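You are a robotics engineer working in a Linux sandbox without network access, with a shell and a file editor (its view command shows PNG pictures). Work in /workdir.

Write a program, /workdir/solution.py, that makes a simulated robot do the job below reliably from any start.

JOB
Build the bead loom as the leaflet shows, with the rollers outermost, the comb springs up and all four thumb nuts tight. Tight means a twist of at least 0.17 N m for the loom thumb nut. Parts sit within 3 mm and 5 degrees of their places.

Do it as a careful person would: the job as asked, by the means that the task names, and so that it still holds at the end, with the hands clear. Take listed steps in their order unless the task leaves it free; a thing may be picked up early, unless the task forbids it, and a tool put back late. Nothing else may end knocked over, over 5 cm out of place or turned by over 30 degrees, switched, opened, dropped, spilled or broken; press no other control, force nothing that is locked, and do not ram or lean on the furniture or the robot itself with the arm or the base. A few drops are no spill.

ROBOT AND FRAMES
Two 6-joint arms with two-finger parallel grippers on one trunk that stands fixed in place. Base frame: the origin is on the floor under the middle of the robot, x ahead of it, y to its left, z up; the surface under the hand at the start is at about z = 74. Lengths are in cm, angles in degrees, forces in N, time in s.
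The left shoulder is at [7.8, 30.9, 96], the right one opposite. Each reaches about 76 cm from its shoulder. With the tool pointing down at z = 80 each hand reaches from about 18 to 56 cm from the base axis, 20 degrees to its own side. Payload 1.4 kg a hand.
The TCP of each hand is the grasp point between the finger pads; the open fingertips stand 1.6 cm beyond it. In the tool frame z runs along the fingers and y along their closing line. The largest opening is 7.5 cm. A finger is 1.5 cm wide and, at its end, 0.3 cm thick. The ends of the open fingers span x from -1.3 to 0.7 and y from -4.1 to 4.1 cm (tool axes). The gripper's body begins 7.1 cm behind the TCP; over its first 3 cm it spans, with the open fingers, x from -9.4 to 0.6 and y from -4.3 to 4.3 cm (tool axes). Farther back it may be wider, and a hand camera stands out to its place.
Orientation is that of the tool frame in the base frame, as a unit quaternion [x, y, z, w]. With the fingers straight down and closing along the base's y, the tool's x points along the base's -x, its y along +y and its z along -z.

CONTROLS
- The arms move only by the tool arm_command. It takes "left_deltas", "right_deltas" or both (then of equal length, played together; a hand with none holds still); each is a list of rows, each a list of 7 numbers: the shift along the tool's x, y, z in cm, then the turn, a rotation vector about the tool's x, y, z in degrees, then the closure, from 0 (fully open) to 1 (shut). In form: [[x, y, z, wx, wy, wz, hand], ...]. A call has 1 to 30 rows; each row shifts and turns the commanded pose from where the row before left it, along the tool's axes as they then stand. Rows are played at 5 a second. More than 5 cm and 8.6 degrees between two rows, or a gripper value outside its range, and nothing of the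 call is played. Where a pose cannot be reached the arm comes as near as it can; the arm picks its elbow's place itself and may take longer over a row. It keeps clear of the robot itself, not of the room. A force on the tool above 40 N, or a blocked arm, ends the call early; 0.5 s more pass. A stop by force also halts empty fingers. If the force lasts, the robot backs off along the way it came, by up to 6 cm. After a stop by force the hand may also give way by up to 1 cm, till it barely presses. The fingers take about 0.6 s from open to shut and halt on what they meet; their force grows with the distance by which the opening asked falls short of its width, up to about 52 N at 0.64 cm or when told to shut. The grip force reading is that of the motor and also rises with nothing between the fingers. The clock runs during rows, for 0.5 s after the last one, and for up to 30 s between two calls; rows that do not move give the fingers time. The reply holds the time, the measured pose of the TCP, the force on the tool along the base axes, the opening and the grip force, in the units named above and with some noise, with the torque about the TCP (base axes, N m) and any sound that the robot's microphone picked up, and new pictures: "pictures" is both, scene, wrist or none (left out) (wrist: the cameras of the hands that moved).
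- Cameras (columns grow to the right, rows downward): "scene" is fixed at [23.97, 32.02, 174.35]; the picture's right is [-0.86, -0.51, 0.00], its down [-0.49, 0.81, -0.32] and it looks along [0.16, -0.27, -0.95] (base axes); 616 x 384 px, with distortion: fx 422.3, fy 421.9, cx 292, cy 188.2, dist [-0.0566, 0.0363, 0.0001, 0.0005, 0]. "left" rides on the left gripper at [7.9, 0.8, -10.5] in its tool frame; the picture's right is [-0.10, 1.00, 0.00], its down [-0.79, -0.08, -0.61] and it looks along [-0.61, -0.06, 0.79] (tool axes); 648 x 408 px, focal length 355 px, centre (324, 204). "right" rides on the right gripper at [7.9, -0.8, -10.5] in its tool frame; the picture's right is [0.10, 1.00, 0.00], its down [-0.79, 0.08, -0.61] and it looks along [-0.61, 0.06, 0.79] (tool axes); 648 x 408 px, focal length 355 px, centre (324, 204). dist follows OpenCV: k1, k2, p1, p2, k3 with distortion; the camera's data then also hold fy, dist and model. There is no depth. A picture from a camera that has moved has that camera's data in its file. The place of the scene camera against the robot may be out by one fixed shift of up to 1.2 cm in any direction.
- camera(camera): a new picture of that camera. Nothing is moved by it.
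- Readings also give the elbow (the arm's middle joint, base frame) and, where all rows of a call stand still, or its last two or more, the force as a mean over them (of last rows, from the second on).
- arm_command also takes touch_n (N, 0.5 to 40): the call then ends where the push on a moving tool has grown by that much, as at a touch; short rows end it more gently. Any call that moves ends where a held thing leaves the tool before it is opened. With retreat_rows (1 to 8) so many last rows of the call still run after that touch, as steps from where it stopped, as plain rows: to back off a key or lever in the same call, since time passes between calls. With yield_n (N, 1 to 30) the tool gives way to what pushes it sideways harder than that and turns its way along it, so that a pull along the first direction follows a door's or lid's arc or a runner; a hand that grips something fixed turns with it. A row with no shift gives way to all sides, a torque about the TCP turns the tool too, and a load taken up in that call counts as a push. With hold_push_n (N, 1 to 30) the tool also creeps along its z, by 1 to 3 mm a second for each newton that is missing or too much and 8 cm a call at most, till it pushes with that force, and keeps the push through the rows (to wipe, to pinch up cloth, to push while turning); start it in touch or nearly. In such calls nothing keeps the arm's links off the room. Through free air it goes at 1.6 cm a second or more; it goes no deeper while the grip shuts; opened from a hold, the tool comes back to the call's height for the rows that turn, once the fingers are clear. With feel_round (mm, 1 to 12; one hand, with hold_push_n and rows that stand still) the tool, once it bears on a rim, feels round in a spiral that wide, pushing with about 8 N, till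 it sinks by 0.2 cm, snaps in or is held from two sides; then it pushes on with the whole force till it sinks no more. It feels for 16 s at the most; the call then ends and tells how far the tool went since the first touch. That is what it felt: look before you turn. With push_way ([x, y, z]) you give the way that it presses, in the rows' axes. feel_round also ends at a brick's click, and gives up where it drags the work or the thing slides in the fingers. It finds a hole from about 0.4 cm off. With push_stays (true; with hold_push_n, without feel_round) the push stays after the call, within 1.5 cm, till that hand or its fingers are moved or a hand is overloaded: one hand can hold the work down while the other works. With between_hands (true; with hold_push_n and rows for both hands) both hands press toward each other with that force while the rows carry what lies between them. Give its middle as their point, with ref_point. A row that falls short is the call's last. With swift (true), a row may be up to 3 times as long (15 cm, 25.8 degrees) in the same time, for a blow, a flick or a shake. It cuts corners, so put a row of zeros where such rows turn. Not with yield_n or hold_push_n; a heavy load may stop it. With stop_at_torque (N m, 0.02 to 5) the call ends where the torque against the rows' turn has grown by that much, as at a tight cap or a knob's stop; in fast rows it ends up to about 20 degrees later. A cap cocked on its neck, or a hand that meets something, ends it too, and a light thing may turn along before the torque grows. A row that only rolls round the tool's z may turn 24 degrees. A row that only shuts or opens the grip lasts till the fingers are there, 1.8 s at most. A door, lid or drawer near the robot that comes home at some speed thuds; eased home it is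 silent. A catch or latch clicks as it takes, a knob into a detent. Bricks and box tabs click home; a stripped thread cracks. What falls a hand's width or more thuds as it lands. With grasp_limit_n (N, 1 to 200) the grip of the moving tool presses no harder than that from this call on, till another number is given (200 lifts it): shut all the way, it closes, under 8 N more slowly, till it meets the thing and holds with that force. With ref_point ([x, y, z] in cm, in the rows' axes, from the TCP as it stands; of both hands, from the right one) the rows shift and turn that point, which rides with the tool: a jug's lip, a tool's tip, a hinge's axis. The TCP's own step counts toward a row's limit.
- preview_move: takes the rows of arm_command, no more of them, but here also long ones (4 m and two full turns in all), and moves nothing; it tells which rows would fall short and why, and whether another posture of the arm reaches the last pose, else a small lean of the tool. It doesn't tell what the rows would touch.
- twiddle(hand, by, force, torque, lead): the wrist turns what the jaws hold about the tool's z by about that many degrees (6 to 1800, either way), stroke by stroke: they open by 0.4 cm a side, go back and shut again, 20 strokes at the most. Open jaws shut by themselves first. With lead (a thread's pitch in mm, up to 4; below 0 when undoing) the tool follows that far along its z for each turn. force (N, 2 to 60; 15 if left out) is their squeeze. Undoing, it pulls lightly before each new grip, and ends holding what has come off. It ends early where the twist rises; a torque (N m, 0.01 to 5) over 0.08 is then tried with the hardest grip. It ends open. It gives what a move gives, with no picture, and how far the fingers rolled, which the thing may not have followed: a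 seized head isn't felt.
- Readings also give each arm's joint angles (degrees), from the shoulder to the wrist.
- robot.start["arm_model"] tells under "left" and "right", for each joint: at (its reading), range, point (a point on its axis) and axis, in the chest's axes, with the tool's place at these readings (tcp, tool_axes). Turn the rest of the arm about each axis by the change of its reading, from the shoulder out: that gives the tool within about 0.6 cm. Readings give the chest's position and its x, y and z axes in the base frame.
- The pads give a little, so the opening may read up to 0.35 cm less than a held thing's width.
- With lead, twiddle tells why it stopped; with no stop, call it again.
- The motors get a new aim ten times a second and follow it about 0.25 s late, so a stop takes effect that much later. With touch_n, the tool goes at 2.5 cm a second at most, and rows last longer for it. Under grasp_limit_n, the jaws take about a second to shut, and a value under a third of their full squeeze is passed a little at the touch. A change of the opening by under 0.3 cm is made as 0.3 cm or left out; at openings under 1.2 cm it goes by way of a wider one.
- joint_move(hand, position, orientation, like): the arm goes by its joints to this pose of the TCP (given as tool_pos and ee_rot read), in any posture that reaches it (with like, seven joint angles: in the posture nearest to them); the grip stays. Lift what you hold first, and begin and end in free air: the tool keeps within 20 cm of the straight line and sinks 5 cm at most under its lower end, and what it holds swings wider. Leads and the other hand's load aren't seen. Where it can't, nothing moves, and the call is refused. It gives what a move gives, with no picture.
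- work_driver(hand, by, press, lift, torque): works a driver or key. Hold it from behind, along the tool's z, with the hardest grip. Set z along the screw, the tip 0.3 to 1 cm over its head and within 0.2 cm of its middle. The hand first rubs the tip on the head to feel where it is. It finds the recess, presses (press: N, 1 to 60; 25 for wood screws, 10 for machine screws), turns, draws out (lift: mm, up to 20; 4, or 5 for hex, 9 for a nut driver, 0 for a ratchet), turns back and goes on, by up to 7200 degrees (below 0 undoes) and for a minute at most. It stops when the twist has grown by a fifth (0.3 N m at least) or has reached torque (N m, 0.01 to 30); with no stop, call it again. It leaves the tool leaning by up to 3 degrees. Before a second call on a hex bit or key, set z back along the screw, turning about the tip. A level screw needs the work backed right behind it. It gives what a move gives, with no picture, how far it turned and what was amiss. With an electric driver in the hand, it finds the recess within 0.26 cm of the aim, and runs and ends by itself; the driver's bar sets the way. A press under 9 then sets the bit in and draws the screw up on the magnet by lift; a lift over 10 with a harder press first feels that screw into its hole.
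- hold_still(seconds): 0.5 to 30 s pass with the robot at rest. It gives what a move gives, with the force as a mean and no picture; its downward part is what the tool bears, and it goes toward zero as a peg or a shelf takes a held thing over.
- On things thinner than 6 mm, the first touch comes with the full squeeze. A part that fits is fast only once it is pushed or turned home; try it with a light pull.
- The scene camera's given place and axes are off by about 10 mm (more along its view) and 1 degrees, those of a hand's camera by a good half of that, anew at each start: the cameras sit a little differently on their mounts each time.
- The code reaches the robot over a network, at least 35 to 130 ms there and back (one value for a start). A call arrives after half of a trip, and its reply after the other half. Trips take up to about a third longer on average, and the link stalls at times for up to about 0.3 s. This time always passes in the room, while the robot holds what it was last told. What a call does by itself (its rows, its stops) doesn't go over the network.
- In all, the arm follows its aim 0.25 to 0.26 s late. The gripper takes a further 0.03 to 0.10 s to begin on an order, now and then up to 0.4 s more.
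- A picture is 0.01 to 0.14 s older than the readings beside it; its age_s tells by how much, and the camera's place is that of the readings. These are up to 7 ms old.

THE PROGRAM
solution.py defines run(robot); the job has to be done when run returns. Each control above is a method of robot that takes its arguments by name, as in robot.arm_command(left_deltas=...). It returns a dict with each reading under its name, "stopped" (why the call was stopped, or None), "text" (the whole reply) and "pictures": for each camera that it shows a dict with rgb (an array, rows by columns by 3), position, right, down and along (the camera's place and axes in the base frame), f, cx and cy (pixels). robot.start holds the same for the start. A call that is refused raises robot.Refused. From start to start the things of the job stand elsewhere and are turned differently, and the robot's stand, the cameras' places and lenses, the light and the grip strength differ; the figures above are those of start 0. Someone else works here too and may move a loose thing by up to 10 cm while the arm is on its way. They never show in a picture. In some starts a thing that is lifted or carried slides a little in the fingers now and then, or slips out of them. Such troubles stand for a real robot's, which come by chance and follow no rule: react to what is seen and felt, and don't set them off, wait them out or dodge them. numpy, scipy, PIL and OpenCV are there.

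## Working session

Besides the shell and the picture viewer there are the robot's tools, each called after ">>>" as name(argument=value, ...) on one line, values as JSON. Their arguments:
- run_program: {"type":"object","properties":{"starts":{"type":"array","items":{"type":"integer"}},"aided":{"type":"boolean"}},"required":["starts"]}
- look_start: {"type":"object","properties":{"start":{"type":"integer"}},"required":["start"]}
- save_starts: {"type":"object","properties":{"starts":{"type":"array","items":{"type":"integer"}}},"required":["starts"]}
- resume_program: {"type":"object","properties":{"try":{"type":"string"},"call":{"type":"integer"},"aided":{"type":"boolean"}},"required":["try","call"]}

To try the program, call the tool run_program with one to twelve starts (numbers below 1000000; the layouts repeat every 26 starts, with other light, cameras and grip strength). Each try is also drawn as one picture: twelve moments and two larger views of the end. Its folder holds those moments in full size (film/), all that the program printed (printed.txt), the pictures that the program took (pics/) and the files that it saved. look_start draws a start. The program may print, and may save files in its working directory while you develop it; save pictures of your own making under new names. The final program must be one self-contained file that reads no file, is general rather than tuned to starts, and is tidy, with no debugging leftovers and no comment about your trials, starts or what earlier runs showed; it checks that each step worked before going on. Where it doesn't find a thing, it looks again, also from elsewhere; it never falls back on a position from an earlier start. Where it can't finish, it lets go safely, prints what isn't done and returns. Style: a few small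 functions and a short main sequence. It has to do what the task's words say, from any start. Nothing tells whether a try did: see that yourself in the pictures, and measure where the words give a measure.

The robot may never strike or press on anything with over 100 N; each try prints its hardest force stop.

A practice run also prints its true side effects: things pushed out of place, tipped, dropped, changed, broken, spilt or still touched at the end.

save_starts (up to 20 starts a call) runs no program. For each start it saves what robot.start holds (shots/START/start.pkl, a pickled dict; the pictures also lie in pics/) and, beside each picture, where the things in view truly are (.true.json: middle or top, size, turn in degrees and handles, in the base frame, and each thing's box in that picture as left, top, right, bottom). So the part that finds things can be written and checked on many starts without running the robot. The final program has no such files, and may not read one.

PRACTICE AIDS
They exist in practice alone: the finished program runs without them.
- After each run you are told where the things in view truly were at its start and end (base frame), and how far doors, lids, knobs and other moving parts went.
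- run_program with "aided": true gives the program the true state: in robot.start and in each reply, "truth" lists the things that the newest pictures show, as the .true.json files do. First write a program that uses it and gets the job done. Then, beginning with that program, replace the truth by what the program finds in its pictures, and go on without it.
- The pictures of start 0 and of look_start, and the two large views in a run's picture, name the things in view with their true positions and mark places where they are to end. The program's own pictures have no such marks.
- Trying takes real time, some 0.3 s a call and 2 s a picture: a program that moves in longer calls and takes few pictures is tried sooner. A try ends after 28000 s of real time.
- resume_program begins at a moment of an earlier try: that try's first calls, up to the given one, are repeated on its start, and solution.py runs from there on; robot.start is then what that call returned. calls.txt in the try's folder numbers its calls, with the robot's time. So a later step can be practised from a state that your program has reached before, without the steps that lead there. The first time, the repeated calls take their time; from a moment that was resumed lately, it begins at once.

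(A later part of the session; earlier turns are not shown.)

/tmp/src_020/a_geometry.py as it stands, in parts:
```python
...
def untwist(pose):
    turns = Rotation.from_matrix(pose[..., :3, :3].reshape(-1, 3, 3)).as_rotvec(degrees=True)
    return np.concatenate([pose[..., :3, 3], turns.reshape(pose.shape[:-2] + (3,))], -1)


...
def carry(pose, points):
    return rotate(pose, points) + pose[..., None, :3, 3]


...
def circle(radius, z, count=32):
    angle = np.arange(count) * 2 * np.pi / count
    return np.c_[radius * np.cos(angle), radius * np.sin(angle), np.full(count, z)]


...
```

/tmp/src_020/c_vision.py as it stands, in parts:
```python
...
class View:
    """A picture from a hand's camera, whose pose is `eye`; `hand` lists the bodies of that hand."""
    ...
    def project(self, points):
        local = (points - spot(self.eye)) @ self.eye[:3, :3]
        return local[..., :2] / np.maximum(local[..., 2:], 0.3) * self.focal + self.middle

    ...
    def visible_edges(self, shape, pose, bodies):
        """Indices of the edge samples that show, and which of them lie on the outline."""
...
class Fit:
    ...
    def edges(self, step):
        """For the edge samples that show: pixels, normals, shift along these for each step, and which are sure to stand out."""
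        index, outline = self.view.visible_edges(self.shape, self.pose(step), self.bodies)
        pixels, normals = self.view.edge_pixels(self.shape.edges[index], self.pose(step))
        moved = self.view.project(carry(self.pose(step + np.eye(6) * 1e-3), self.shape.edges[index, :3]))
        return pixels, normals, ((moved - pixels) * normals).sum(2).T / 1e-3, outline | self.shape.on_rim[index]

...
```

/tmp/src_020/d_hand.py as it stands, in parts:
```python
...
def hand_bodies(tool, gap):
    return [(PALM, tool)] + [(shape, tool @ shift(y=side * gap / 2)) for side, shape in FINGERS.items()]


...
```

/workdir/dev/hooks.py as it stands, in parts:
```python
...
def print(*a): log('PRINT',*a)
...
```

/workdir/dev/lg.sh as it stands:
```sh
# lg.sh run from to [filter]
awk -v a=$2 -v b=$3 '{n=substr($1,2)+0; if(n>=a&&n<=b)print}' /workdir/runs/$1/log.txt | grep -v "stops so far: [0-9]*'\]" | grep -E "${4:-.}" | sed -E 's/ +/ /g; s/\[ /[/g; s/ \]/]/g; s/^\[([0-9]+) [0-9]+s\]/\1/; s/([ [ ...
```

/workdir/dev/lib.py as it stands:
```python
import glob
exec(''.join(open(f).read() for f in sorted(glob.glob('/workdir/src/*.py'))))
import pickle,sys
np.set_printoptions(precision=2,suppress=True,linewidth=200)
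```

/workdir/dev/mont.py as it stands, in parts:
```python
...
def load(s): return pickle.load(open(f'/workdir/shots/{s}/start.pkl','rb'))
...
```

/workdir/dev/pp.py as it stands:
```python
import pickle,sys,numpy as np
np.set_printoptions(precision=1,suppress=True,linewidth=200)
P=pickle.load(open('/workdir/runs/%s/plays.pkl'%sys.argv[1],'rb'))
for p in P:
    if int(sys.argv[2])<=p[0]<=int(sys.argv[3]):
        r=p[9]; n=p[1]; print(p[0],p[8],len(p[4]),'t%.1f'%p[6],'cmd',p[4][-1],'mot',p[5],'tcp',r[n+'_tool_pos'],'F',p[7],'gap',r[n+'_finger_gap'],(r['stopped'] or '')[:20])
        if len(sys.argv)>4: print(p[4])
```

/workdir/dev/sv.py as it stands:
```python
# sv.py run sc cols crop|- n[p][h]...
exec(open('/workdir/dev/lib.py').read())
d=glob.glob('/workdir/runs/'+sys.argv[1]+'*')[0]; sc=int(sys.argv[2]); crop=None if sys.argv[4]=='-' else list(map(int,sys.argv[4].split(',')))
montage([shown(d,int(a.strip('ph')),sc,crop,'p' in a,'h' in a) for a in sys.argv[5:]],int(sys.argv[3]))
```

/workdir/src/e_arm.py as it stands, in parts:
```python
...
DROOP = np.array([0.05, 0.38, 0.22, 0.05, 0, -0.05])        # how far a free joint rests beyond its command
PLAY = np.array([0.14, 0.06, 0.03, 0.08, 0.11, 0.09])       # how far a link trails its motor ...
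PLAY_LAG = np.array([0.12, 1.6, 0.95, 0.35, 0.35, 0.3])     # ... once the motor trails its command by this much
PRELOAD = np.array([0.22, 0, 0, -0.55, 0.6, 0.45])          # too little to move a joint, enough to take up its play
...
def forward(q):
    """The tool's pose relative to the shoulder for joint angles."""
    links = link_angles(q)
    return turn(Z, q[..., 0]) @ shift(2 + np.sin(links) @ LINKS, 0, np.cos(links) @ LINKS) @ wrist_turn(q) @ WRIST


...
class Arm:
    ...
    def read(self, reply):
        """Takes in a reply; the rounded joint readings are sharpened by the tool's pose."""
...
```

```bash
cd /workdir && cat > dev/ps2.py <<'E'
exec(open('/workdir/dev/lib.py').read())
rows=[]
ang=lambda c,m:m-PLAY*np.clip((c-m+DROOP)/PLAY_LAG,-1,1)
for f in sorted(sum([glob.glob('/workdir/runs/%s_*/plays.pkl'%r) for r in sys.argv[1:]],[])):
    P=pickle.load(open(f,'rb'))
    for i,p in enumerate(P):
        if p[8]!='pulse': continue
        a0=ang(p[2],p[3]); C=p[4]; ch=(C[1]-(a0-DROOP)-PRELOAD)/.7; kick=C[0]-(a0-DROOP)
        path=np.vstack([p[2],C]); st=untwist(inv(forward(path[:-1]))@forward(path[1:]))
        size=np.maximum(norm(st[:,:3],axis=1)/4.9,norm(st[:,3:],axis=1)/8.5)
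        rows.append((a0,ch,kick,ang(C[1],p[5])-a0,size,p[6]-P[i-1][6]))
A,CH,K,D,S,T=(np.array([r[i] for r in rows]) for i in range(6))
if __name__=='__main__':
  for lo,hi in((40,55),(55,62),(62,70),(70,90)):
    for a,b in((0,.4),(.4,.6),(.6,.8),(.8,1),(1,3)):
        s=(A[:,1]>=lo)&(A[:,1]<hi)&(S[:,0]>=a)&(S[:,0]<b); out=[]
        for j in(1,2,3):
            m=s&(abs(CH[:,j])>.02); i=s&~m; e=(D[m,j]-CH[m,j])*np.sign(CH[m,j]); out.append('j%d n%3d over %5.2f sd %.2f idle sd %.2f'%(j+1,m.sum(),e.mean(),e.std(),D[i,j].std()))
        print(lo,'size',a,'t %.2f'%np.median(T[s]),*out,sep=' | ')
E
python3 dev/ps2.py 024 2>/dev/null
```

```text
40 | size | 0 | t 1.00 | j2 n 55 over  0.29 sd 0.27 idle sd 0.03 | j3 n  7 over  0.01 sd 0.43 idle sd 0.05 | j4 n156 over  0.03 sd 0.19 idle sd 0.04
40 | size | 0.4 | t 1.00 | j2 n455 over -0.03 sd 0.24 idle sd 0.03 | j3 n 22 over  0.01 sd 0.36 idle sd 0.08 | j4 n437 over  0.01 sd 0.20 idle sd 0.05
40 | size | 0.6 | t 1.00 | j2 n397 over -0.01 sd 0.24 idle sd 0.04 | j3 n  6 over  0.11 sd 0.42 idle sd 0.13 | j4 n343 over  0.05 sd 0.23 idle sd 0.08
40 | size | 0.8 | t 1.10 | j2 n110 over  0.07 sd 0.27 idle sd nan | j3 n  6 over  0.35 sd 0.78 idle sd 0.14 | j4 n108 over  0.08 sd 0.24 idle sd 0.05
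40 | size | 1 | t 1.40 | j2 n  2 over  1.31 sd 0.73 idle sd nan | j3 n  2 over  0.76 sd 0.59 idle sd nan | j4 n  2 over  0.68 sd 0.77 idle sd nan
55 | size | 0 | t 1.00 | j2 n 15 over  0.39 sd 0.15 idle sd 0.05 | j3 n  3 over  0.03 sd 0.27 idle sd 0.16 | j4 n 73 over  0.01 sd 0.21 idle sd 0.04
55 | size | 0.4 | t 1.00 | j2 n121 over -0.04 sd 0.28 idle sd 0.09 | j3 n 16 over -0.09 sd 0.61 idle sd 0.21 | j4 n150 over  0.05 sd 0.27 idle sd 0.13
55 | size | 0.6 | t 1.00 | j2 n238 over -0.01 sd 0.28 idle sd 0.06 | j3 n 10 over  0.13 sd 0.43 idle sd 0.27 | j4 n206 over  0.13 sd 0.32 idle sd 0.17
55 | size | 0.8 | t 1.10 | j2 n 90 over  0.12 sd 0.35 idle sd nan | j3 n  8 over  0.13 sd 0.48 idle sd 0.36 | j4 n 80 over  0.17 sd 0.38 idle sd 0.20
55 | size | 1 | t 1.60 | j2 n 23 over  0.65 sd 0.41 idle sd nan | j3 n 17 over  0.30 sd 0.50 idle sd 0.29 | j4 n 17 over  0.30 sd 0.35 idle sd 0.17
62 | size | 0 | t 1.00 | j2 n 18 over  0.21 sd 0.25 idle sd 0.14 | j3 n  4 over -0.89 sd 0.42 idle sd 0.30 | j4 n 52 over  0.07 sd 0.32 idle sd 0.45
62 | size | 0.4 | t 1.00 | j2 n 84 over  0.04 sd 0.29 idle sd 0.21 | j3 n 23 over -0.06 sd 0.82 idle sd 0.53 | j4 n119 over  0.10 sd 0.34 idle sd 0.26
62 | size | 0.6 | t 1.00 | j2 n185 over  0.02 sd 0.36 idle sd 0.10 | j3 n 18 over -0.16 sd 0.63 idle sd 0.58 | j4 n170 over  0.20 sd 0.39 idle sd 0.26
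62 | size | 0.8 | t 1.10 | j2 n127 over  0.09 sd 0.47 idle sd 0.06 | j3 n 13 over  0.17 sd 0.83 idle sd 0.76 | j4 n117 over  0.19 sd 0.45 idle sd 0.21
62 | size | 1 | t 1.40 | j2 n 57 over  0.80 sd 0.82 idle sd nan | j3 n 37 over -0.02 sd 0.74 idle sd 0.39 | j4 n 54 over  0.28 sd 0.64 idle sd 0.04
70 | size | 0 | t 1.00 | j2 n  6 over -0.04 sd 0.55 idle sd 0.13 | j3 n  2 over -0.28 sd 0.65 idle sd 0.22 | j4 n 12 over  0.19 sd 0.30 idle sd 0.42
70 | size | 0.4 | t 1.00 | j2 n 27 over  0.22 sd 0.53 idle sd 0.61 | j3 n  9 over  0.05 sd 0.69 idle sd 0.78 | j4 n 41 over -0.06 sd 0.55 idle sd 0.28
70 | size | 0.6 | t 1.00 | j2 n 45 over  0.21 sd 0.77 idle sd 0.48 | j3 n  9 over -0.82 sd 1.65 idle sd 1.43 | j4 n 51 over  0.37 sd 0.71 idle sd 1.05
70 | size | 0.8 | t 1.10 | j2 n 46 over  0.17 sd 0.66 idle sd 0.28 | j3 n 12 over  0.33 sd 0.98 idle sd 0.78 | j4 n 49 over  0.23 sd 0.58 idle sd 0.10
70 | size | 1 | t 1.40 | j2 n 64 over  0.69 sd 0.99 idle sd 0.00 | j3 n 51 over  0.10 sd 1.36 idle sd 0.67 | j4 n 60 over  0.41 sd 0.85 idle sd 0.25
```

```bash
cd /workdir && cat > dev/ps3.py <<'E'
exec(open('/workdir/dev/lib.py').read())
rows=[]
for d in sorted(sum([glob.glob('/workdir/runs/%s_*'%r) for r in sys.argv[1:]],[])):
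    P=pickle.load(open(d+'/plays.pkl','rb')); JM=[int(l.split()[0]) for l in open(d+'/calls.txt') if 'joint_move' in l]
    for i,p in enumerate(P):
        if p[8] not in('pulse','rest','sink','set_gap'): continue
        C=p[4]
        if abs(C[:,2]-C[-1,2]).max()>.05 or abs(p[7][2])>5: continue
        last=max([0]+[j for j in JM if j<p[0]]); since=[q for q in P[max(0,i-60):i] if q[0]>last and q[1]==p[1]]
        rows.append((p[3][2],p[5][2]-p[3][2],len(since),sum(len(q[4]) for q in since if q[8]=='follow'),p[8]=='pulse',sum(q[8]=='pulse' for q in since)))
R=np.array(rows,float)
for lo,hi in((15,40),(40,50),(50,60),(60,75)):
    s=(R[:,0]>=lo)&(R[:,0]<hi)
    for name,m in (('no follow since',R[:,3]==0),('short',(R[:,3]>0)&(R[:,3]<18)),('long',R[:,3]>=18)):
        print(lo,name,*['%s n%d mean %.2f sd %.2f'%(['rest','pulse'][k],(x:=R[s&m&(R[:,4]==k),1]).size,x.mean(),x.std()) for k in(0,1)],sep=' | ')
E
python3 dev/ps3.py 024 2>/dev/null
```

```text
15 | no follow since | rest n65 mean -0.16 sd 0.69 | pulse n101 mean -0.06 sd 0.85
15 | short | rest n6 mean -0.48 sd 0.47 | pulse n15 mean 0.28 sd 0.76
15 | long | rest n73 mean -0.11 sd 0.71 | pulse n98 mean -0.05 sd 1.20
40 | no follow since | rest n281 mean -0.05 sd 0.24 | pulse n235 mean 0.00 sd 0.34
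40 | short | rest n25 mean 0.04 sd 0.21 | pulse n35 mean 0.23 sd 0.68
40 | long | rest n357 mean -0.05 sd 0.33 | pulse n273 mean 0.05 sd 0.44
50 | no follow since | rest n387 mean -0.00 sd 0.13 | pulse n155 mean -0.02 sd 0.19
50 | short | rest n40 mean 0.00 sd 0.17 | pulse n53 mean 0.02 sd 0.29
50 | long | rest n350 mean 0.01 sd 0.23 | pulse n340 mean -0.00 sd 0.22
60 | no follow since | rest n590 mean -0.01 sd 0.08 | pulse n302 mean -0.00 sd 0.06
60 | short | rest n71 mean -0.02 sd 0.19 | pulse n69 mean -0.00 sd 0.08
60 | long | rest n574 mean -0.01 sd 0.13 | pulse n427 mean -0.01 sd 0.08
```

```bash
cd /workdir && W=170 bash dev/lg.sh 024_start27 1290 1350 | grep -v "FRAME" | tail -42; python3 dev/pp.py 024_start27 1340 1348 | cut -c1-170
```

```text
1291 SCREW stop .07 of 210 went [.03 -.23 -.06 -.63 .48 150.5] T [.01 .07 .07] F [2.8 -.4 2.2] gap 2.24 grip 24.7 lag [-.3 -.87 .86 -.19 -1.28 -1.38]
1294 v298 NUT n76 e0.89 c0.99 at [49.99 14.12 82.98] d [.04 -.02 -.08] [.16 .51 -.]
1294 NUT [.03 -.02 .33 .14 .48] truth {'centre': [48.2, 16.0, 83.1], 'yaw': 163.0, 'tilt': 0, 'foot_top_z': [82.4, 83.8]}
1295 settle in 1 miss [-.3 .47 .23 -.1 .15 -.19]
1297 SCREW stop .05 of 210 went [-.07 -.33 -.04 -.2 .52 149.95] T [-.04 .04 .05] F [1.8 -.2 2.1] gap 2.27 grip 21.0 lag [-.17 -1. 1.14 1.21 .82 -.95]
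1300 v299 NUT n76 e0.87 c1.00 at [49.94 14.02 82.91] d [.03 -.02 -.07] [.39 .5 -.]
1300 NUT [.03 -.02 .26 .37 .52] truth {'centre': [48.2, 16.0, 83.0], 'yaw': -47.0, 'tilt': 0, 'foot_top_z': [82.3, 83.7]}
1301 settle in 1 miss [.19 .47 .1 -.07 .1 .18]
1303 SCREW stop .06 of 210 went [-.05 -.25 -.02 -.05 .21 150.33] T [-.15 .02 .06] F [2.8 -.5 3.5] gap 2.24 grip 25.3 lag [-.19 -1.16 1.43 .97 .62 -1.32]
1307 v300 NUT n76 e0.89 c0.98 at [49.99 14.15 82.89] d [.04 -.02 -.02] [.24 .43 -.01]
1307 NUT [.04 -.02 .24 .23 .4] truth {'centre': [48.2, 16.0, 83.0], 'yaw': 103.0, 'tilt': 0, 'foot_top_z': [82.3, 83.7]}
1309 settle in 2 miss [.32 .33 .98 -.13 -.16 -.02]
1311 SCREW stop .06 of 210 went [-.1 -.36 -.04 .1 .78 150.34] T [-.04 -.04 .06] F [3.7 -.3 2.6] gap 2.27 grip 20.6 lag [-.21 -1.17 1.47 .97 -.92 -1.3]
1314 v301 NUT n76 e0.89 c1.00 at [49.99 14.16 82.81] d [.04 -.02 -.08] [.3 .5 -.]
1314 NUT [.03 -.02 .16 .28 .48] truth {'centre': [48.2, 16.0, 82.9], 'yaw': -106.0, 'tilt': 0, 'foot_top_z': [82.2, 83.6]}
1315 settle in 1 miss [.26 .16 .08 -.12 -.09 .23]
1317 SCREW stop .07 of 210 went [.02 -.27 -.02 -.54 .62 150.23] T [.08 .06 .07] F [1.5 .6 3.6] gap 2.24 grip 24.5 lag [.02 -.88 .97 -.32 -1.14 -1.1]
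1321 v302 NUT n76 e0.86 c1.00 at [49.95 14.04 82.72] d [.04 -.03 -.09] [.45 .3 -.01]
1321 NUT [.04 -.02 .07 .43 .31] truth {'centre': [48.2, 16.0, 82.9], 'yaw': 44.0, 'tilt': 0, 'foot_top_z': [82.2, 83.6]}
1322 settle in 1 miss [-.22 -.28 .26 -.13 .07 -.24]
1324 SCREW stop .07 of 210 went [.1 -.17 -.02 -.74 .27 150.44] T [-.07 .08 .07] F [3.6 -1.2 3.] gap 2.24 grip 25.6 lag [-.35 -.89 .95 -.24 .55 -1.27]
1327 v303 NUT n76 e0.87 c0.99 at [50.02 14.17 82.72] d [.03 -.01 -.] [.16 .51 -.]
1327 NUT [.02 -.01 .07 .15 .44] truth {'centre': [48.2, 16.0, 82.8], 'yaw': -165.0, 'tilt': 0, 'foot_top_z': [82.1, 83.5]}
1329 settle in 2 miss [.21 .72 .13 -.07 -.02 -.02]
1331 SCREW stop .06 of 210 went [-.12 -.31 -.01 -.21 .7 149.92] T [-.12 .02 .06] F [3.2 -1.9 2.4] gap 2.27 grip 26.6 lag [-.22 -.84 .92 1.32 .95 -.88]
1335 v304 NUT n76 e0.92 c1.00 at [50.03 14.21 82.65] d [.05 -.02 -.07] [.22 .38 -.01]
1335 NUT [.03 -.02 -. .2 .31] truth {'centre': [48.2, 16.1, 82.8], 'yaw': -15.0, 'tilt': 0, 'foot_top_z': [82.1, 83.5]}
1337 settle in 2 miss [-.22 -.5 -.34 -.19 .03 .07]
1339 SCREW stop .14 of 210 went [-.12 -.38 . -.17 .72 150.29] T [-.06 .02 .14] F [1.9 -1.5 .9] gap 2.24 grip 25.0 lag [-.16 -.94 1.14 1.19 .98 -1.33]
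1342 v305 NUT n74 e0.89 c1.00 at [50.01 14.22 82.6] d [.03 -.02 -.05] [.2 .5 -.01]
1342 NUT [.02 -.02 -.05 .17 .48] truth {'centre': [48.2, 16.1, 82.7], 'yaw': 135.0, 'tilt': 0, 'foot_top_z': [82.0, 83.4]}
1344 settle in 2 miss [-.49 .54 .19 .04 .23 .]
1346 TEXT arm_command stopped in row 10 (left hand): the held thing left the tool; the commanded pose is now the measured one ['stopped in row 10 (left hand): the held th
1347 SCREW stop nan of 210 went [1.17 -.98 .06 1.46 -3.49 -119.79] T [.03 -.01 -.03] F [.4 -.2 -.1] gap .0 grip 24.5 lag [-.13 -.28 -.09 .25 -.11 .06]
1350 v306 NUT n76 e0.84 c1.00 at [49.78 14.14 82.62] d [.01 -.02 -.06] [.21 .32 -.01]
1350 NUT [.01 -.02 -.03 .21 .33] truth {'centre': [48.0, 16.1, 82.7], 'yaw': 117.0, 'tilt': 0, 'foot_top_z': [82.0, 83.4]}
1340 set_gap 4 t2768.7 cmd [-24.1  39.8  80.7  56.   -1.5 -99.2] mot [-24.2  40.2  80.9  56.4  -2.  -99.9] tcp [48.5, 15.01, 84.54] F [-1.2, 0.8, -0.7] gap 3.95 
1341 follow 24 t2774.2 cmd [-16.1  40.4  83.5  55.1   6.3 102. ] mot [-16.1  38.7  83.1  55.8   6.3 102.4] tcp [48.06, 15.33, 84.48] F [-0.1, 0.2, 1.6] gap 3.95 
1342 rest 2 t2775.3 cmd [-16.   38.2  82.8  55.3   6.9 102.9] mot [-15.9  38.6  83.   55.9   6.4 102.4] tcp [48.14, 15.5, 84.56] F [0.5, -0.7, 0.0] gap 3.95 
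1343 pulse 2 t2776.6 cmd [-15.8  38.5  82.8  55.4   6.9 102.7] mot [-15.9  38.7  83.   55.7   6.4 102.2] tcp [48.21, 15.48, 84.49] F [1.9, -0.7, -0.4] gap 3.95 
1344 pulse 2 t2777.7 cmd [-15.8  38.6  82.7  55.3   6.9 102.5] mot [-16.   39.1  83.   55.6   6.4 102.1] tcp [48.11, 15.44, 84.2] F [0.9, 0.1, -0.8] gap 3.95 
1345 set_gap 4 t2779.8 cmd [-15.9  38.7  82.8  55.1   6.9 102.5] mot [-15.9  39.1  83.   55.6   6.4 102.1] tcp [48.12, 15.45, 84.21] F [-0.3, 0.4, -0.1] gap 2.24 
1347 screw 17 t2784.3 cmd [ -24.6   39.4   81.8   56.    -0.7 -100.8] mot [-20.9  47.6  67.7  55.1   0.6 -12.9] tcp [49.41, 14.67, 84.38] F [0.4, -0.2, -0.1] gap 0.0 
1348 set_gap 4 t2786.2 cmd [-20.6  47.2  67.4  54.4   1.3 -12.4] mot [-20.7  47.6  67.7  54.9   0.8 -12.9] tcp [49.56, 14.85, 84.4] F [0.3, -0.7, -0.2] gap 3.88 
```

```bash
cd /workdir && W=170 bash dev/lg.sh 024_start27 1351 1700 | grep -E "SCREW|PRINT|TROUBLE|CHECK|plan |TIGHTEN|NUT \[|RECOV|caught|TEXT" | grep -v "torque grew" | head -40; grep -E "CHECKPOINT (tight|put)" runs/024_start27/log.txt | tail -9 | cut -c1-40
```

```text
1356 SCREW stop .17 of 2 went [-.09 -.14 -.1 -. .06 -1.19] T [-.04 -.07 .17] F [-2.3 .8 .3] gap 2.27 grip 52.2 lag [.06 2.07 -1. .13 .47 -2.25]
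1357 SCREW stop .35 of 3 went [.05 .09 -.01 -.01 .04 -.67] T [-.04 -.02 .35] F [-1.6 1.2 2.] gap 2.27 grip 51.7 lag [-.1 2.15 -.93 -.03 .49 -3.03]
1358 SCREW stop .32 of 3 went [-.02 -.04 -. -.03 . -.79] T [-.04 -.04 .32] F [-2.6 .5 1.8] gap 2.27 grip 51.7 lag [-.02 2.26 -1.09 .04 .5 -3.09]
1360 CHECKPOINT tight real 4443 cpu 158
1492 TROUBLE in plan_next no loose thumb nut is to be seen
1492 PRINT thumb nut: no loose thumb nut is to be seen
1492 CHECKPOINT trouble real 4776 cpu 162
1492 RECOVER
1627 TROUBLE in plan_next no loose thumb nut is to be seen
1627 PRINT thumb nut: no loose thumb nut is to be seen
1627 CHECKPOINT trouble real 5095 cpu 168
1627 RECOVER
[636 1175s] CHECKPOINT put real 1924 cpu
[689 1273s] CHECKPOINT put real 2068 cpu
[741 1372s] CHECKPOINT put real 2211 cpu
[960 1927s] CHECKPOINT put real 2958 cpu
[1055 2143s] CHECKPOINT tight real 3320 
[1105 2235s] CHECKPOINT put real 3467 cp
[1195 2446s] CHECKPOINT tight real 3843 
[1267 2593s] CHECKPOINT put real 4093 cp
[1360 2807s] CHECKPOINT tight real 4443 
```

```bash
cd /workdir && W=190 bash dev/lg.sh 024_start27 741 925 | grep -vE "FRAME|patch (CAP|None)" | grep -E "PRINT|TROUBLE|plan |RECOV|NUT|taken|TEXT|settle" | head -30;  W=120 bash dev/lg.sh 024_start27 0 90 | grep -E "thumb nut None|base |cap None"; python3 dev/pp.py 024_start27 750 760 | cut -c1-170
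```

```text
741 plan thumb nut right seat 0 cost .4 w 2.4 pick [51.48 -40.15 76.09] [.07 .11 -.99] put z [-.01 .13 -.99]
745 v165 NUT n65 e1.00 c0.99 at [51.66 -39.75 74.77] d [.08 .24 .06] [.02 -.03 -.]
748 v166 NUT n68 e0.93 c0.99 at [51.59 -39.98 74.8] d [-.07 -.23 .04] [-.01 -.01 -.33]
749 settle in 1 miss [.17 -.31 -.19 .03 .49 -.11]
753 settle in 3 miss [.3 -.27 .7 -.29 -.25 -.2]
756 v167 NUT n46 e0.91 c1.00 at [51.49 -39.82 76.77] d [.07 .12 -.02] [-.11 .06 .]
756 taken F [2.7 -.6 -.6] gap 2.24 lag [.07 -.51 -.12 -.36 .54 .47]
756 CHECKPOINT taken real 2253 cpu 113
757 TEXT arm_command stopped in row 9 (right hand): the held thing left the tool; the commanded pose is now the measured one ['stopped in row 9 (right hand): the held thing left the tool; th
758 TEXT joint_move None ['heard: thud, thud']
758 TROUBLE in put stopped in row 9 (right hand): the held thing left the tool; the commanded pose is now the measured one
758 PRINT thumb nut: stopped in row 9 (right hand): the held thing left the tool; the commanded pose is now the measured one
758 RECOVER
902 plan thumb nut right seat 0 cost 1.1 w 2.4 pick [56.91 -24.43 76.1] [. -. -1.] put z [. . -1.]
907 v231 NUT n74 e0.93 c0.98 at [57.03 -24.4 74.72] d [.12 .02 .02] [.03 . .07]
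909 v232 NUT n74 e1.00 c0.99 at [57.01 -24.5 74.76] d [-.02 -.1 .03] [-.04 -.04 -.04]
910 settle in 1 miss [-.31 .57 -.64 -.1 .14 .08]
917 settle in 6 miss [-.25 -.25 .66 .1 -.17 .04]
921 v233 NUT n43 e0.63 c0.99 at [57.04 -24.47 76.81] d [-.04 .1 .02] [-.07 -.03 -.]
921 v233 NUT n45 e0.71 c1.00 at [57.01 -24.43 76.75] d [-.06 .15 -.03] [-2.04 -.92 .01]
921 v233 NUT n43 e0.88 c1.00 at [56.92 -24.22 76.45] d [-.16 .36 -.34] [-.55 -.3 .]
921 taken F [.5 -1. -.7] gap 2.24 lag [.02 -.4 -.15 -.58 .55 .54]
921 CHECKPOINT taken real 2803 cpu 123
924 v234 NUT n43 e0.72 c0.98 at [47.86 -10.96 85.08] d [-. . -.] [. . -.]
924 v234 NUT n43 e0.74 c0.97 at [47.84 -10.96 85.1] d [-.02 . .02] [.01 .02 -.]
924 v234 NUT n43 e0.77 c0.97 at [47.82 -10.95 85.13] d [-.04 .01 .05] [.12 .46 -.]
924 v234 NUT n45 e0.93 c0.96 at [47.61 -10.9 85.42] d [-.26 .06 .34] [.79 2.8 -.01]
68 base [44.69 1.89 74. . . -3.85] rack [47.91 32.36 74.03 .04 -.02 64.96] tray [36.95 -30.41 74. . .01 170.11]
68 cap None [59.66 10.11 74.68] [-.23 -.27 -87.22]
68 thumb nut None [57.08 -32.79 74.69] [.01 -.01 -123.72]
68 thumb nut None [56.91 -24.43 74.7] [.02 -.02 -115.82]
68 cap None [57.73 -4.15 74.68] [-.12 -.12 -67.48]
68 thumb nut None [51.58 -39.99 74.7] [-.06 -.01 89.18]
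68 thumb nut None [58.28 -37.91 74.7] [.01 -.02 -106.69]
68 cap None [57.93 -16.01 74.69] [.05 -.02 -86.83]
68 cap None [60.29 21.42 74.69] [-.11 -.05 -116.04]
750 follow 7 t1398.4 cmd [-7.5 58.2 68.5 47.2  6.8 68.9] mot [-7.4 56.5 69.6 48.2  7.6 69.6] tcp [53.57, -38.06, 76.48] F [-4.8, -0.4, -0.9] gap 3.74 
751 pulse 2 t1399.5 cmd [-7.1 56.4 69.4 47.7  8.2 70.1] mot [-7.3 57.4 69.3 48.5  7.5 69.7] tcp [53.37, -37.96, 75.92] F [0.6, -0.6, 0.6] gap 3.74 
752 pulse 2 t1400.5 cmd [-7.2 56.8 69.1 48.1  8.3 70.1] mot [-7.4 57.2 69.2 48.5  7.9 69.7] tcp [53.44, -37.99, 76.07] F [-0.6, 0.0, 0.7] gap 3.74 
753 pulse 2 t1401.6 cmd [-7.4 56.7 69.  48.1  8.7 70.2] mot [-7.4 57.2 69.2 48.9  8.4 70.1] tcp [53.33, -37.85, 76.06] F [0.1, -0.6, -0.4] gap 3.74 
754 set_gap 4 t1403.2 cmd [-7.4 56.8 69.  48.4  8.9 70.5] mot [-7.3 57.2 69.2 48.9  8.4 70.1] tcp [53.36, -37.77, 76.08] F [-0.7, 0.7, -0.4] gap 2.24 
755 follow 9 t1405.7 cmd [-7.4 52.8 66.4 53.9  8.2 70.1] mot [-7.3 55.3 67.7 52.7  8.3 70.1] tcp [53.22, -37.76, 78.18] F [-0.1, 0.1, -2.9] gap 2.24 
756 rest 2 t1406.7 cmd [-7.2 55.  67.5 52.   8.9 70.6] mot [-7.2 55.5 67.7 52.4  8.4 70.1] tcp [53.37, -37.69, 78.06] F [2.7, -0.6, -0.6] gap 2.24 
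758 follow 23 t1409.9 cmd [29.6 49.4 61.5 65.4  8.4 69.7] mot [-7.5 50.7 52.1 72.2  8.3 70.3] tcp [53.66, -37.95, 88.61] F [0.0, -0.3, 1.0] gap 0.0 
760 follow 4 t1412.2 cmd [-7.4 50.4 51.9 72.1  8.3 70.3] mot [-7.4 50.7 52.1 72.2  8.3 70.2] tcp [53.7, -37.87, 88.64] F [0.5, -0.5, 1.0] gap 0.0 
```

```bash
cd /workdir && grep -hE "PRINT.*(held thing|slipped)" runs/02[0-4]_*/log.txt -H | cut -c1-110; python3 - <<'E'
from PIL import Image
import glob
f=sorted(glob.glob('/workdir/runs/024_start27/film/*')); print([x.split('/')[-1] for x in f])
E
```

```text
runs/020_start14/log.txt:[316 657s] PRINT thumb nut: stopped in row 16 (left hand): the held thing left the to
runs/020_start19/log.txt:[305 686s] PRINT thumb nut: stopped in row 11 (left hand): the held thing left the to
runs/020_start19/log.txt:[318 717s] PRINT thumb nut: stopped in row 13 (left hand): the held thing left the to
runs/024_start27/log.txt:[758 1410s] PRINT thumb nut: stopped in row 9 (right hand): the held thing left the t
runs/024_start30/log.txt:[1264 2354s] PRINT thumb nut: stopped in row 5 (right hand): the held thing left the 
['00_0s.png', '01_97s.png', '02_264s.png', '03_633s.png', '04_966s.png', '05_1471s.png', '06_2351s.png', '07_2889s.png', '08_3549s.png', '09_4368s.png', '10_5370s.png', '11_6431s.png']
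```

```bash
cd /workdir && W=170 bash dev/lg.sh 024_start38 780 870 | grep -E "NUT|PRINT|plan|stroke|caught|fast|nutmiss" | head -40
```

```text
784 fast True
786 caught True
791 v182 NUT n85 e0.93 c0.94 at [47.05 -7.13 83.27] d [.01 . .6] [.13 -.13 .01]
791 stroke right lean 8 29 [[28.66 47.14 68.54 64.13 8.72 106.36]
794 v183 NUT n76 e0.83 c0.18 at [47.14 -7. 83.31] d [-. .01 .62] [.35 .48 -.]
794 NUT [-.03 -.02 .04 .1 -.18] truth {'centre': [48.3, -9.0, 83.3], 'yaw': 105.0, 'tilt': 0, 'foot_top_z': [82.6, 84.0]}
794 PRINT thumb nut: the thumb nut does not show on its stud
801 v185 NUT n86 e0.98 c0.92 at [47. -7.06 83.26] d [.01 .02 .62] [-.05 .07 .]
801 NUT [.03 .03 .61 -.15 .24] truth {'centre': [48.3, -9.0, 83.3], 'yaw': 105.0, 'tilt': 0, 'foot_top_z': [82.6, 84.0]}
801 stroke right lean 8 29 [[28.76 47.1 68.62 64.1 8.71 106.43]
804 v186 NUT n76 e0.84 c0.16 at [47.08 -6.97 83.31] d [.01 -.01 .05] [.38 .63 .02]
804 NUT [-.03 -.01 .61 .07 -.17] truth {'centre': [48.3, -9.0, 83.3], 'yaw': 105.0, 'tilt': 0, 'foot_top_z': [82.6, 84.0]}
804 PRINT thumb nut: the thumb nut does not show on its stud
811 v188 NUT n85 e0.93 c0.92 at [47.05 -7.14 83.27] d [.01 . .6] [.06 .07 -.01]
811 NUT [.04 .02 .62 -.07 .21] truth {'centre': [48.3, -9.0, 83.3], 'yaw': 105.0, 'tilt': 0, 'foot_top_z': [82.6, 84.0]}
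811 stroke right lean 4 29 [[30.23 45.96 71.15 61.46 4.89 104.66]
814 v189 NUT n74 e0.88 c0.29 at [47.08 -6.97 83.34] d [.01 . .07] [.29 .43 .02]
814 NUT [-.02 -. .62 .02 -.15] truth {'centre': [48.3, -9.0, 83.3], 'yaw': 105.0, 'tilt': 0, 'foot_top_z': [82.6, 84.0]}
814 PRINT thumb nut: the thumb nut does not show on its stud
821 v191 NUT n86 e0.94 c0.93 at [47.02 -7.06 83.28] d [.01 .02 .6] [.08 -.04 .]
821 NUT [.02 .04 .63 -.06 .05] truth {'centre': [48.3, -9.0, 83.3], 'yaw': 105.0, 'tilt': 0, 'foot_top_z': [82.6, 84.0]}
821 stroke right lean 8 29 [[28.73 47.17 68.5 64.14 8.72 106.31]
824 v192 NUT n76 e0.89 c0.18 at [47.13 -7.04 83.34] d [. -. .05] [.36 .6 .01]
824 NUT [-.03 -.01 .63 .09 -.16] truth {'centre': [48.3, -9.0, 83.3], 'yaw': 105.0, 'tilt': 0, 'foot_top_z': [82.6, 84.0]}
824 PRINT thumb nut: the thumb nut does not show on its stud
831 v194 NUT n85 e0.95 c0.93 at [47.01 -7.08 83.27] d [.01 .01 .61] [.1 -.01 .01]
831 NUT [.03 .02 .62 . .12] truth {'centre': [48.3, -9.0, 83.3], 'yaw': 105.0, 'tilt': 0, 'foot_top_z': [82.6, 84.0]}
831 stroke right lean 8 27 [[28.81 47.6 67.68 62.41 9.06 91.21]
834 v195 NUT n76 e0.96 c0.54 at [47.1 -7. 83.35] d [.01 -.01 .08] [.46 .24 -.01]
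834 NUT [-.01 -.01 .62 .09 -.09] truth {'centre': [48.3, -9.0, 83.3], 'yaw': 105.0, 'tilt': 0, 'foot_top_z': [82.6, 84.0]}
834 PRINT thumb nut: the thumb nut does not show on its stud
841 v197 NUT n85 e0.96 c0.93 at [47.09 -7.21 83.25] d [.01 .01 .59] [.14 -.15 -.]
841 NUT [.03 .04 .6 -.05 -.02] truth {'centre': [48.3, -9.0, 83.3], 'yaw': 105.0, 'tilt': 0, 'foot_top_z': [82.6, 84.0]}
841 stroke right lean 8 27 [[28.61 47.61 67.67 62.42 9.06 91.23]
844 v198 NUT n76 e0.93 c0.51 at [47.09 -6.97 83.34] d [.01 -.01 .09] [.4 .15 -.01]
844 NUT [-.01 -.01 .6 .08 -.09] truth {'centre': [48.3, -9.0, 83.3], 'yaw': 105.0, 'tilt': 0, 'foot_top_z': [82.6, 84.0]}
844 PRINT thumb nut: the thumb nut does not show on its stud
851 v200 NUT n86 e0.88 c0.93 at [47. -7.03 83.28] d [.01 .02 .61] [-.07 -.04 .]
851 NUT [.03 .03 .63 -.18 .12] truth {'centre': [48.3, -9.0, 83.3], 'yaw': 105.0, 'tilt': 0, 'foot_top_z': [82.6, 84.0]}
851 stroke right lean 8 27 [[28.85 47.37 68.11 63.27 8.96 98.73]
```

```bash
cd /workdir && python3 dev/sv.py 024_start38 1 2 - 183 183p 195 182 && cat src/c_vision.py | sed -n 1,75p
```

```text
Traceback (most recent call last):
  File "/workdir/dev/sv.py", line 4, in <module>
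    montage([shown(d,int(a.strip('ph')),sc,crop,'p' in a,'h' in a) for a in sys.argv[5:]],int(sys.argv[3]))
    ^^^^^^^
NameError: name 'montage' is not defined
```

View /workdir/view/a.png

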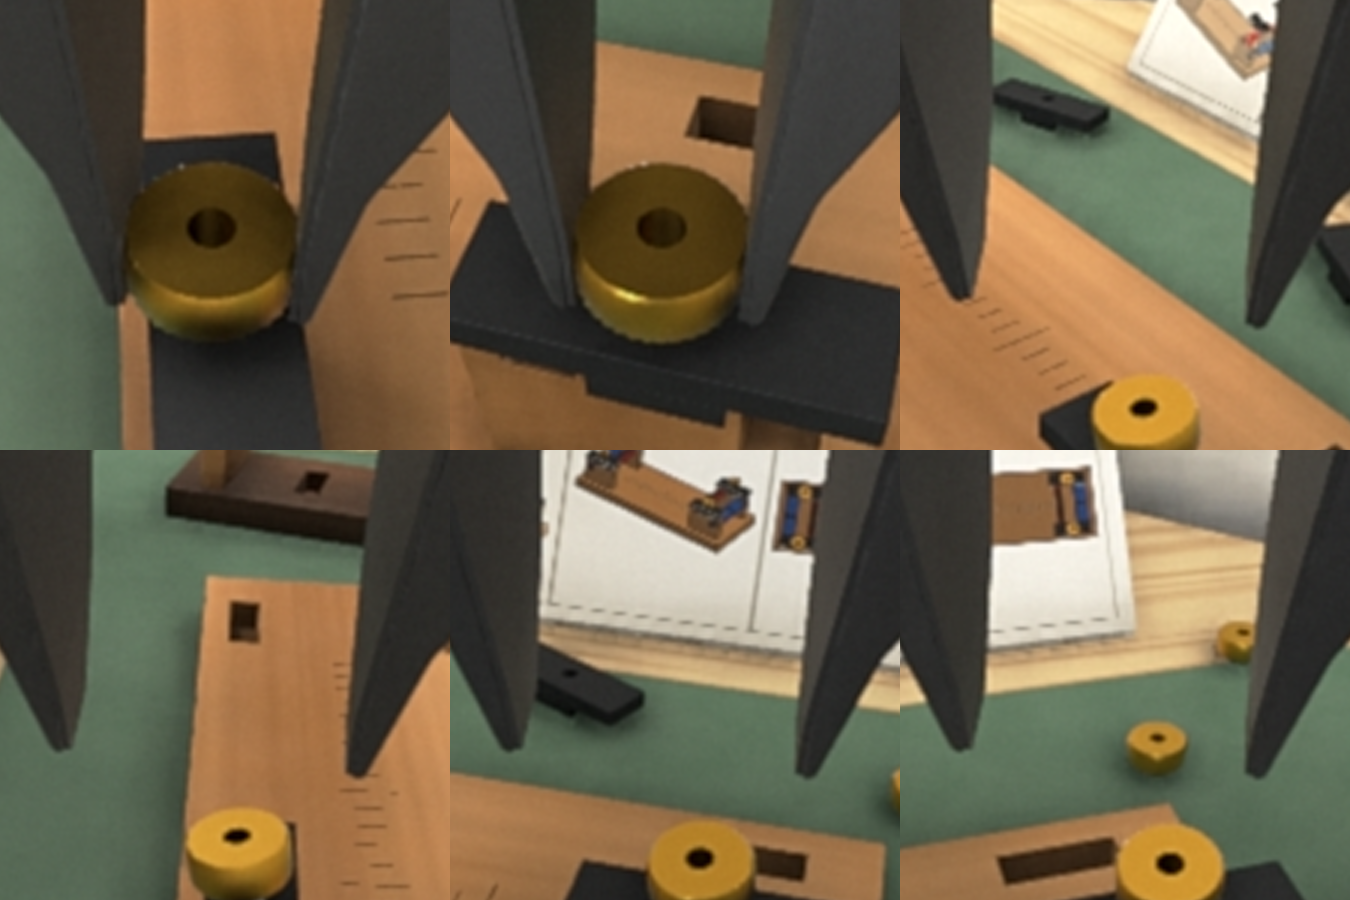

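```bash
cd /workdir && cat dev/sv.py; grep -l "lib.py" dev/*.py | tr '\n' ' '; echo; head -30 dev/dry.py; sed -n 1,130p src/c_vision.py
```

```text
# sv.py run sc cols crop|- n[p][h]...
exec(open('/workdir/dev/lib.py').read())
d=glob.glob('/workdir/runs/'+sys.argv[1]+'*')[0]; sc=int(sys.argv[2]); crop=None if sys.argv[4]=='-' else list(map(int,sys.argv[4].split(',')))
montage([shown(d,int(a.strip('ph')),sc,crop,'p' in a,'h' in a) for a in sys.argv[5:]],int(sys.argv[3]))
dev/bund.py dev/bund2.py dev/cmp1.py dev/dims.py dev/dry.py dev/geo2.py dev/inhand.py dev/map.py dev/nutfit.py dev/nutov.py dev/pf.py dev/ps2.py dev/ps3.py dev/pst.py dev/replay.py dev/simset.py dev/sj.py dev/sst.py dev/stiff.py dev/surv.py dev/sv.py dev/tau.py dev/tk.py 
# ideal arm + ideal vision: dry.py starts...
exec(open('/workdir/dev/lib.py').read()); exec(open('/workdir/dev/lay.py').read())
N=[0]; V='-v' in sys.argv
def play(s,commands,closures=None,**o):
    N[0]+=1; c=np.array(commands)[-1]; assert np.isfinite(np.array(commands)).all(),'nan command'
    s.command=c.copy(); s.motors=s.aim if getattr(s,'aim',None) is not None else s.motors; s.aim=None
    if closures is not None: s.closure=float(np.ravel(closures)[-1]); s.gap=max(OPEN*(1-s.closure),WIDTH[0] if s.closure==1 else 0)
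Arm.play=play; Arm.angles=property(lambda s:s.motors); Arm.resync=lambda s:None
_follow=Arm.follow
def follow(s,path,**o):
    if len(path): s.aim=np.array(path)[-1].copy()
    return _follow(s,path,**o)
Arm.follow=follow
def pulse(s,ch): N[0]+=1; s.motors=s.motors+ch; s.command=s.motors.copy()
Arm.pulse=pulse
WIDTH=[0]
def lower(arm,goal,entry,push,floor=-1): arm.motors=arm.angles_for(shift(z=max(floor,0))@goal@inv(arm.load.held)); arm.command=arm.motors.copy(); N[0]+=8
class FV:
    def locate(s,shape,colour,guess,*a,**k): return Match(guess,100,1,1,0.5)
    def locate_within(s,shape,colour,guess,*a,**k): return Match(guess,100,1,1,0.9)
Arm.look=lambda s:FV()
_take=take
import builtins
def print(*a,**k):
    if len(a)==1:
        OUT.append('[%s]'%a[0])
        if b.troubles>1: raise KeyError
    else: builtins.print(*a,**k)
_fa=fit_all
def fit_all(*a):
# ---------------------------------------------------------------- vision

def colour_masks(rgb, mat):
    """Where each colour shows, judged against the colour of the green mat, and that colour."""
    light = np.log(cv2.GaussianBlur(rgb, (0, 0), 0.9) + 4)
    red, blue = light[..., 0] - light[..., 1], light[..., 2] - light[..., 1]
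    green = (red < -0.07) & (blue < -0.08) & (rgb[..., 1] > 40)
    if green.mean() > 0.02:
        mat = np.median(light[green], 0)
    red, blue = red - mat[0] + mat[1], blue - mat[2] + mat[1]
    bright = (light - mat).max(2)
    warmth = blue + 1.35 * red
    return mat, {
        "blue": blue - red > 0.55,
        "red": red + 0.5 * blue > 0.75,
        "yellow": blue < -0.56,
        "wood": (red > 0.44) & (warmth < 0.55) & (blue > -0.56),
        "brown": (red > 0.37) & (red < 0.75) & (warmth > 0.55) & (bright < 0.3),
        "grey": (abs(red - 0.19) < 0.11) & (abs(blue - 0.2) < 0.13) & (bright < 0.4),
        "black": (abs(red - 0.19) < 0.11) & (abs(blue - 0.2) < 0.13) & (bright < -0.2),
    }


def sample(image, pixels):
    flat = pixels.reshape(len(pixels), -1, 2).astype(np.float32)
    values = cv2.remap(image, flat[..., 0], flat[..., 1], cv2.INTER_LINEAR, borderMode=cv2.BORDER_REPLICATE)
    return values.reshape(pixels.shape[:-1] + image.shape[2:])


@dataclass
class Match:
    """A body fitted to a picture: how much of it shows, and how well its edges and colour agree."""
    pose: np.ndarray
    seen: int = 0
    edges: float = 0.0
    colour: float = 0.0
    closeness: float = 0.0
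    step: np.ndarray = None
    information: np.ndarray = None

    @property
    def score(self):
        return self.closeness * self.colour * self.seen / (self.seen + 8)

    @property
    def good(self):
        return self.seen >= 12 and self.edges > 0.55 and self.colour > 0.6


class View:
    """A picture from a hand's camera, whose pose is `eye`; `hand` lists the bodies of that hand."""

    def __init__(self, picture, eye, hand, mat):
        rgb = picture["rgb"].astype(np.float32)
        self.eye, self.hand = eye, hand
        self.focal, self.middle = picture["f"], np.array([picture["cx"], picture["cy"]]) - 0.5
        self.size = np.array(rgb.shape[1::-1])
        self.image = np.sqrt(cv2.GaussianBlur(rgb, (0, 0), 0.7) + 4) * 20
        self.mat, self.masks = colour_masks(rgb, mat)
        self.masks["black"] &= ~self.cover(hand, 3)
        self.masks["any wood"] = self.masks["wood"] | self.masks["brown"]
        self._blurred = {}

    def project(self, points):
        local = (points - spot(self.eye)) @ self.eye[:3, :3]
        return local[..., :2] / np.maximum(local[..., 2:], 0.3) * self.focal + self.middle

    def on_plane(self, pixels, height):
        rays = rotate(self.eye, np.c_[(pixels - self.middle) / self.focal, np.ones(len(pixels))])
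        return spot(self.eye) + rays * (height - self.eye[Z, 3]) / np.minimum(rays[:, 2:], -1e-3)

    def cover(self, bodies, margin=0):
        """The pixels that the bodies take up."""
        mask = np.zeros(self.size[::-1], np.uint8)
        for shape, pose in bodies:
            for piece in shape.pieces:
                outline = cv2.convexHull((self.project(carry(pose, piece)) * 8).astype(np.int32))
                cv2.fillConvexPoly(mask, outline, 1, shift=3)
        return cv2.dilate(mask, np.ones((2 * margin + 1,) * 2)) > 0

    def shows(self, points, bodies):
        """Which points lie in the picture and behind none of the bodies."""
        pixels = self.project(points)
        shown = ((pixels > 3) & (pixels < self.size - 4)).all(1) & ((points - spot(self.eye)) @ self.eye[:3, Z] > 3)
        for shape, pose in [*self.hand, *bodies]:
            back = inv(pose)
            shown[shown] = ~shape.hides(carry(back, points[shown]), spot(back @ self.eye), 0.12)
        return shown

    def visible_edges(self, shape, pose, bodies):
        """Indices of the edge samples that show, and which of them lie on the outline."""
        eye = spot(inv(pose) @ self.eye)
        points, normals = shape.edges[:, :3], shape.edges[:, 6:].reshape(-1, 2, 3)
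        facing = (normals * unit(eye - points)[:, None]).sum(2)
        outline = facing[:, 0] * facing[:, 1] < 0
        crease = ((normals[:, 0] * normals[:, 1]).sum(1) < 0.75) | shape.on_rim
        index = np.flatnonzero(outline | (crease & (facing.min(1) > 0.12)))
        index = index[~shape.hides(points[index], eye, -0.02 - shape.bevel)]
        index = index[self.shows(carry(pose, points[index]), bodies)]
        return index, outline[index]

    def edge_pixels(self, edges, pose):
        """Pixels of edge samples and the normals there, pointing out of the body."""
        pixels = self.project(carry(pose, edges[:, :3]))
        along = unit(self.project(carry(pose, edges[:, :3] + 0.01 * edges[:, 3:6])) - pixels)
        outward = self.project(carry(pose, edges[:, :3] + 0.01 * (edges[:, 6:9] + edges[:, 9:]))) - pixels
        normals = along[:, ::-1] * [1, -1]
        return pixels, normals * np.where((normals * outward).sum(1, keepdims=True) < 0, -1, 1)

    def contrasts(self, pixels, normals, reach):
        """Offsets along the normals, the picture's contrast at each, and where that has its peaks."""
        offsets = np.arange(-reach - 1, reach + 1.1, 0.5)
        line = pixels[:, None] + offsets[:, None] * normals[:, None]
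        profile = sum(sample(self.image, line + k * normals[:, None, ::-1] * [1, -1]) for k in (-1.2, 0, 1.2)) / 3
        slope = norm(profile[:, 2:] - profile[:, :-2], axis=2)
        peaks = np.where((slope[:, 1:-1] >= slope[:, :-2]) & (slope[:, 1:-1] > slope[:, 2:]), slope[:, 1:-1], 0)
        return offsets[1:-1], slope, np.pad(peaks, ((0, 0), (1, 1)))

    def nearest_edges(self, pixels, normals, reach):
        """Offset along each normal to the most marked edge near by, and its contrast."""
        offsets, slope, peaks = self.contrasts(pixels, normals, reach)
        best = np.maximum((peaks ** 0.5 * np.exp(-0.5 * (offsets / reach) ** 2)).argmax(1), 1)
        before, peak, after = (slope[np.arange(len(best)), best + k] for k in (-1, 0, 1))
        fine = np.clip(0.25 * (before - after) / np.minimum(before - 2 * peak + after, -1e-6), -0.5, 0.5)
        return offsets[best] + fine, np.where(peaks.max(1) > 0, peak, 0)

    def blurred(self, colour, blur):
        if (colour, blur) not in self._blurred:
            self._blurred[colour, blur] = cv2.GaussianBlur(self.masks[colour].astype(np.float32), (0, 0), blur)
        return self._blurred[colour, blur]
```

```bash
cd /workdir && sed -n 130,245p src/c_vision.py | grep -n "colour" | head -12; cat >> dev/lib.py <<'E'
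def load_view(d,n):
    v=pickle.load(open('%s/v%03d.pkl'%(d,n),'rb')); pic=dict(v['pic']); pic['rgb']=cv2.imdecode(pic['rgb'],cv2.IMREAD_UNCHANGED)
    view=View(pic,v['eye'],hand_bodies(v['tool'],v['gap']),v['mat']); view.rgb=pic['rgb']; view.tool=v['tool']; return view
def shown(d,n,sc=1,crop=None,plain=False,hand=False):
    view=load_view(d,n); img=cv2.resize(view.rgb,None,fx=sc,fy=sc,interpolation=cv2.INTER_CUBIC).copy()
    if not plain:
        last={}
        for m in pickle.load(open(d+'/matches.pkl','rb')):
            if m[0]==n and m[1] in globals(): last[m[1]]=m
        for shape,pose in [(globals()[k],m[3]) for k,m in last.items()]+(view.hand if hand else []):
            i,_=view.visible_edges(shape,pose,[])
            for p in view.project(carry(pose,shape.edges[i,:3])): cv2.circle(img,tuple(((p+.5)*sc).astype(int).tolist()),1 if sc>1 else 0,(255,0,255),-1)
    if crop: img=img[crop[1]*sc:crop[3]*sc,crop[0]*sc:crop[2]*sc].copy()
    cv2.putText(img,str(n),(4,16),0,.5,(255,255,255)); return img
def montage(imgs,cols,path='/workdir/view/a.png'):
    imgs=list(imgs)+[np.zeros_like(imgs[0])]*(-len(imgs)%cols)
    cv2.imwrite(path,np.vstack([np.hstack(imgs[i:i+cols]) for i in range(0,len(imgs),cols)])[...,::-1])
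E
python3 dev/sv.py 024_start38 1 2 - 183p 183 195p 182p; python3 dev/dry.py 3 | tail -3 | cut -c1-200
```

```text
1:        return self._blurred[colour, blur]
3:    def colour_share(self, shape, colour, pose, bodies):
6:        return sample(self.blurred(colour, 0.5), self.project(points)).mean() if len(points) else 0.0
8:    def locate(self, shape, colour, guess, spread, bodies=(), axes=None):
13:        fit = Fit(self, shape, colour, guess, frame, np.array(spread, float), bodies)
16:            if best.edges < 0.9 or best.colour < 0.8:
17:                best = max(best, fit.refine(fit.by_colour()), key=lambda match: match.score)
19:            if best.seen >= 12 and best.colour > 0.5 and best.closeness < 0.85:
23:    def locate_within(self, shape, colour, guess, spreads, bodies=(), axes=None):
28:                match = self.locate(shape, colour, guess, spread, bodies, axes)
42:    colour: str
58:    def by_colour(self):Traceback (most recent call last):
  File "/workdir/dev/dry.py", line 40, in <module>
    r=Rob(); r.start=pickle.load(open('/workdir/shots/%d/start.pkl'%st,'rb')); b=Bench(r); b.base,b.parts=layout(st); b.base=b.room=b.base@HALF_TURN[int(b.base[X,X]<0)]; t0=time.time(); OUT=[]
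                                                                                                          ~~~~~~^^^^
  File "<string>", line 4, in layout
NameError: name 'json' is not defined. Did you forget to import 'json'?
```

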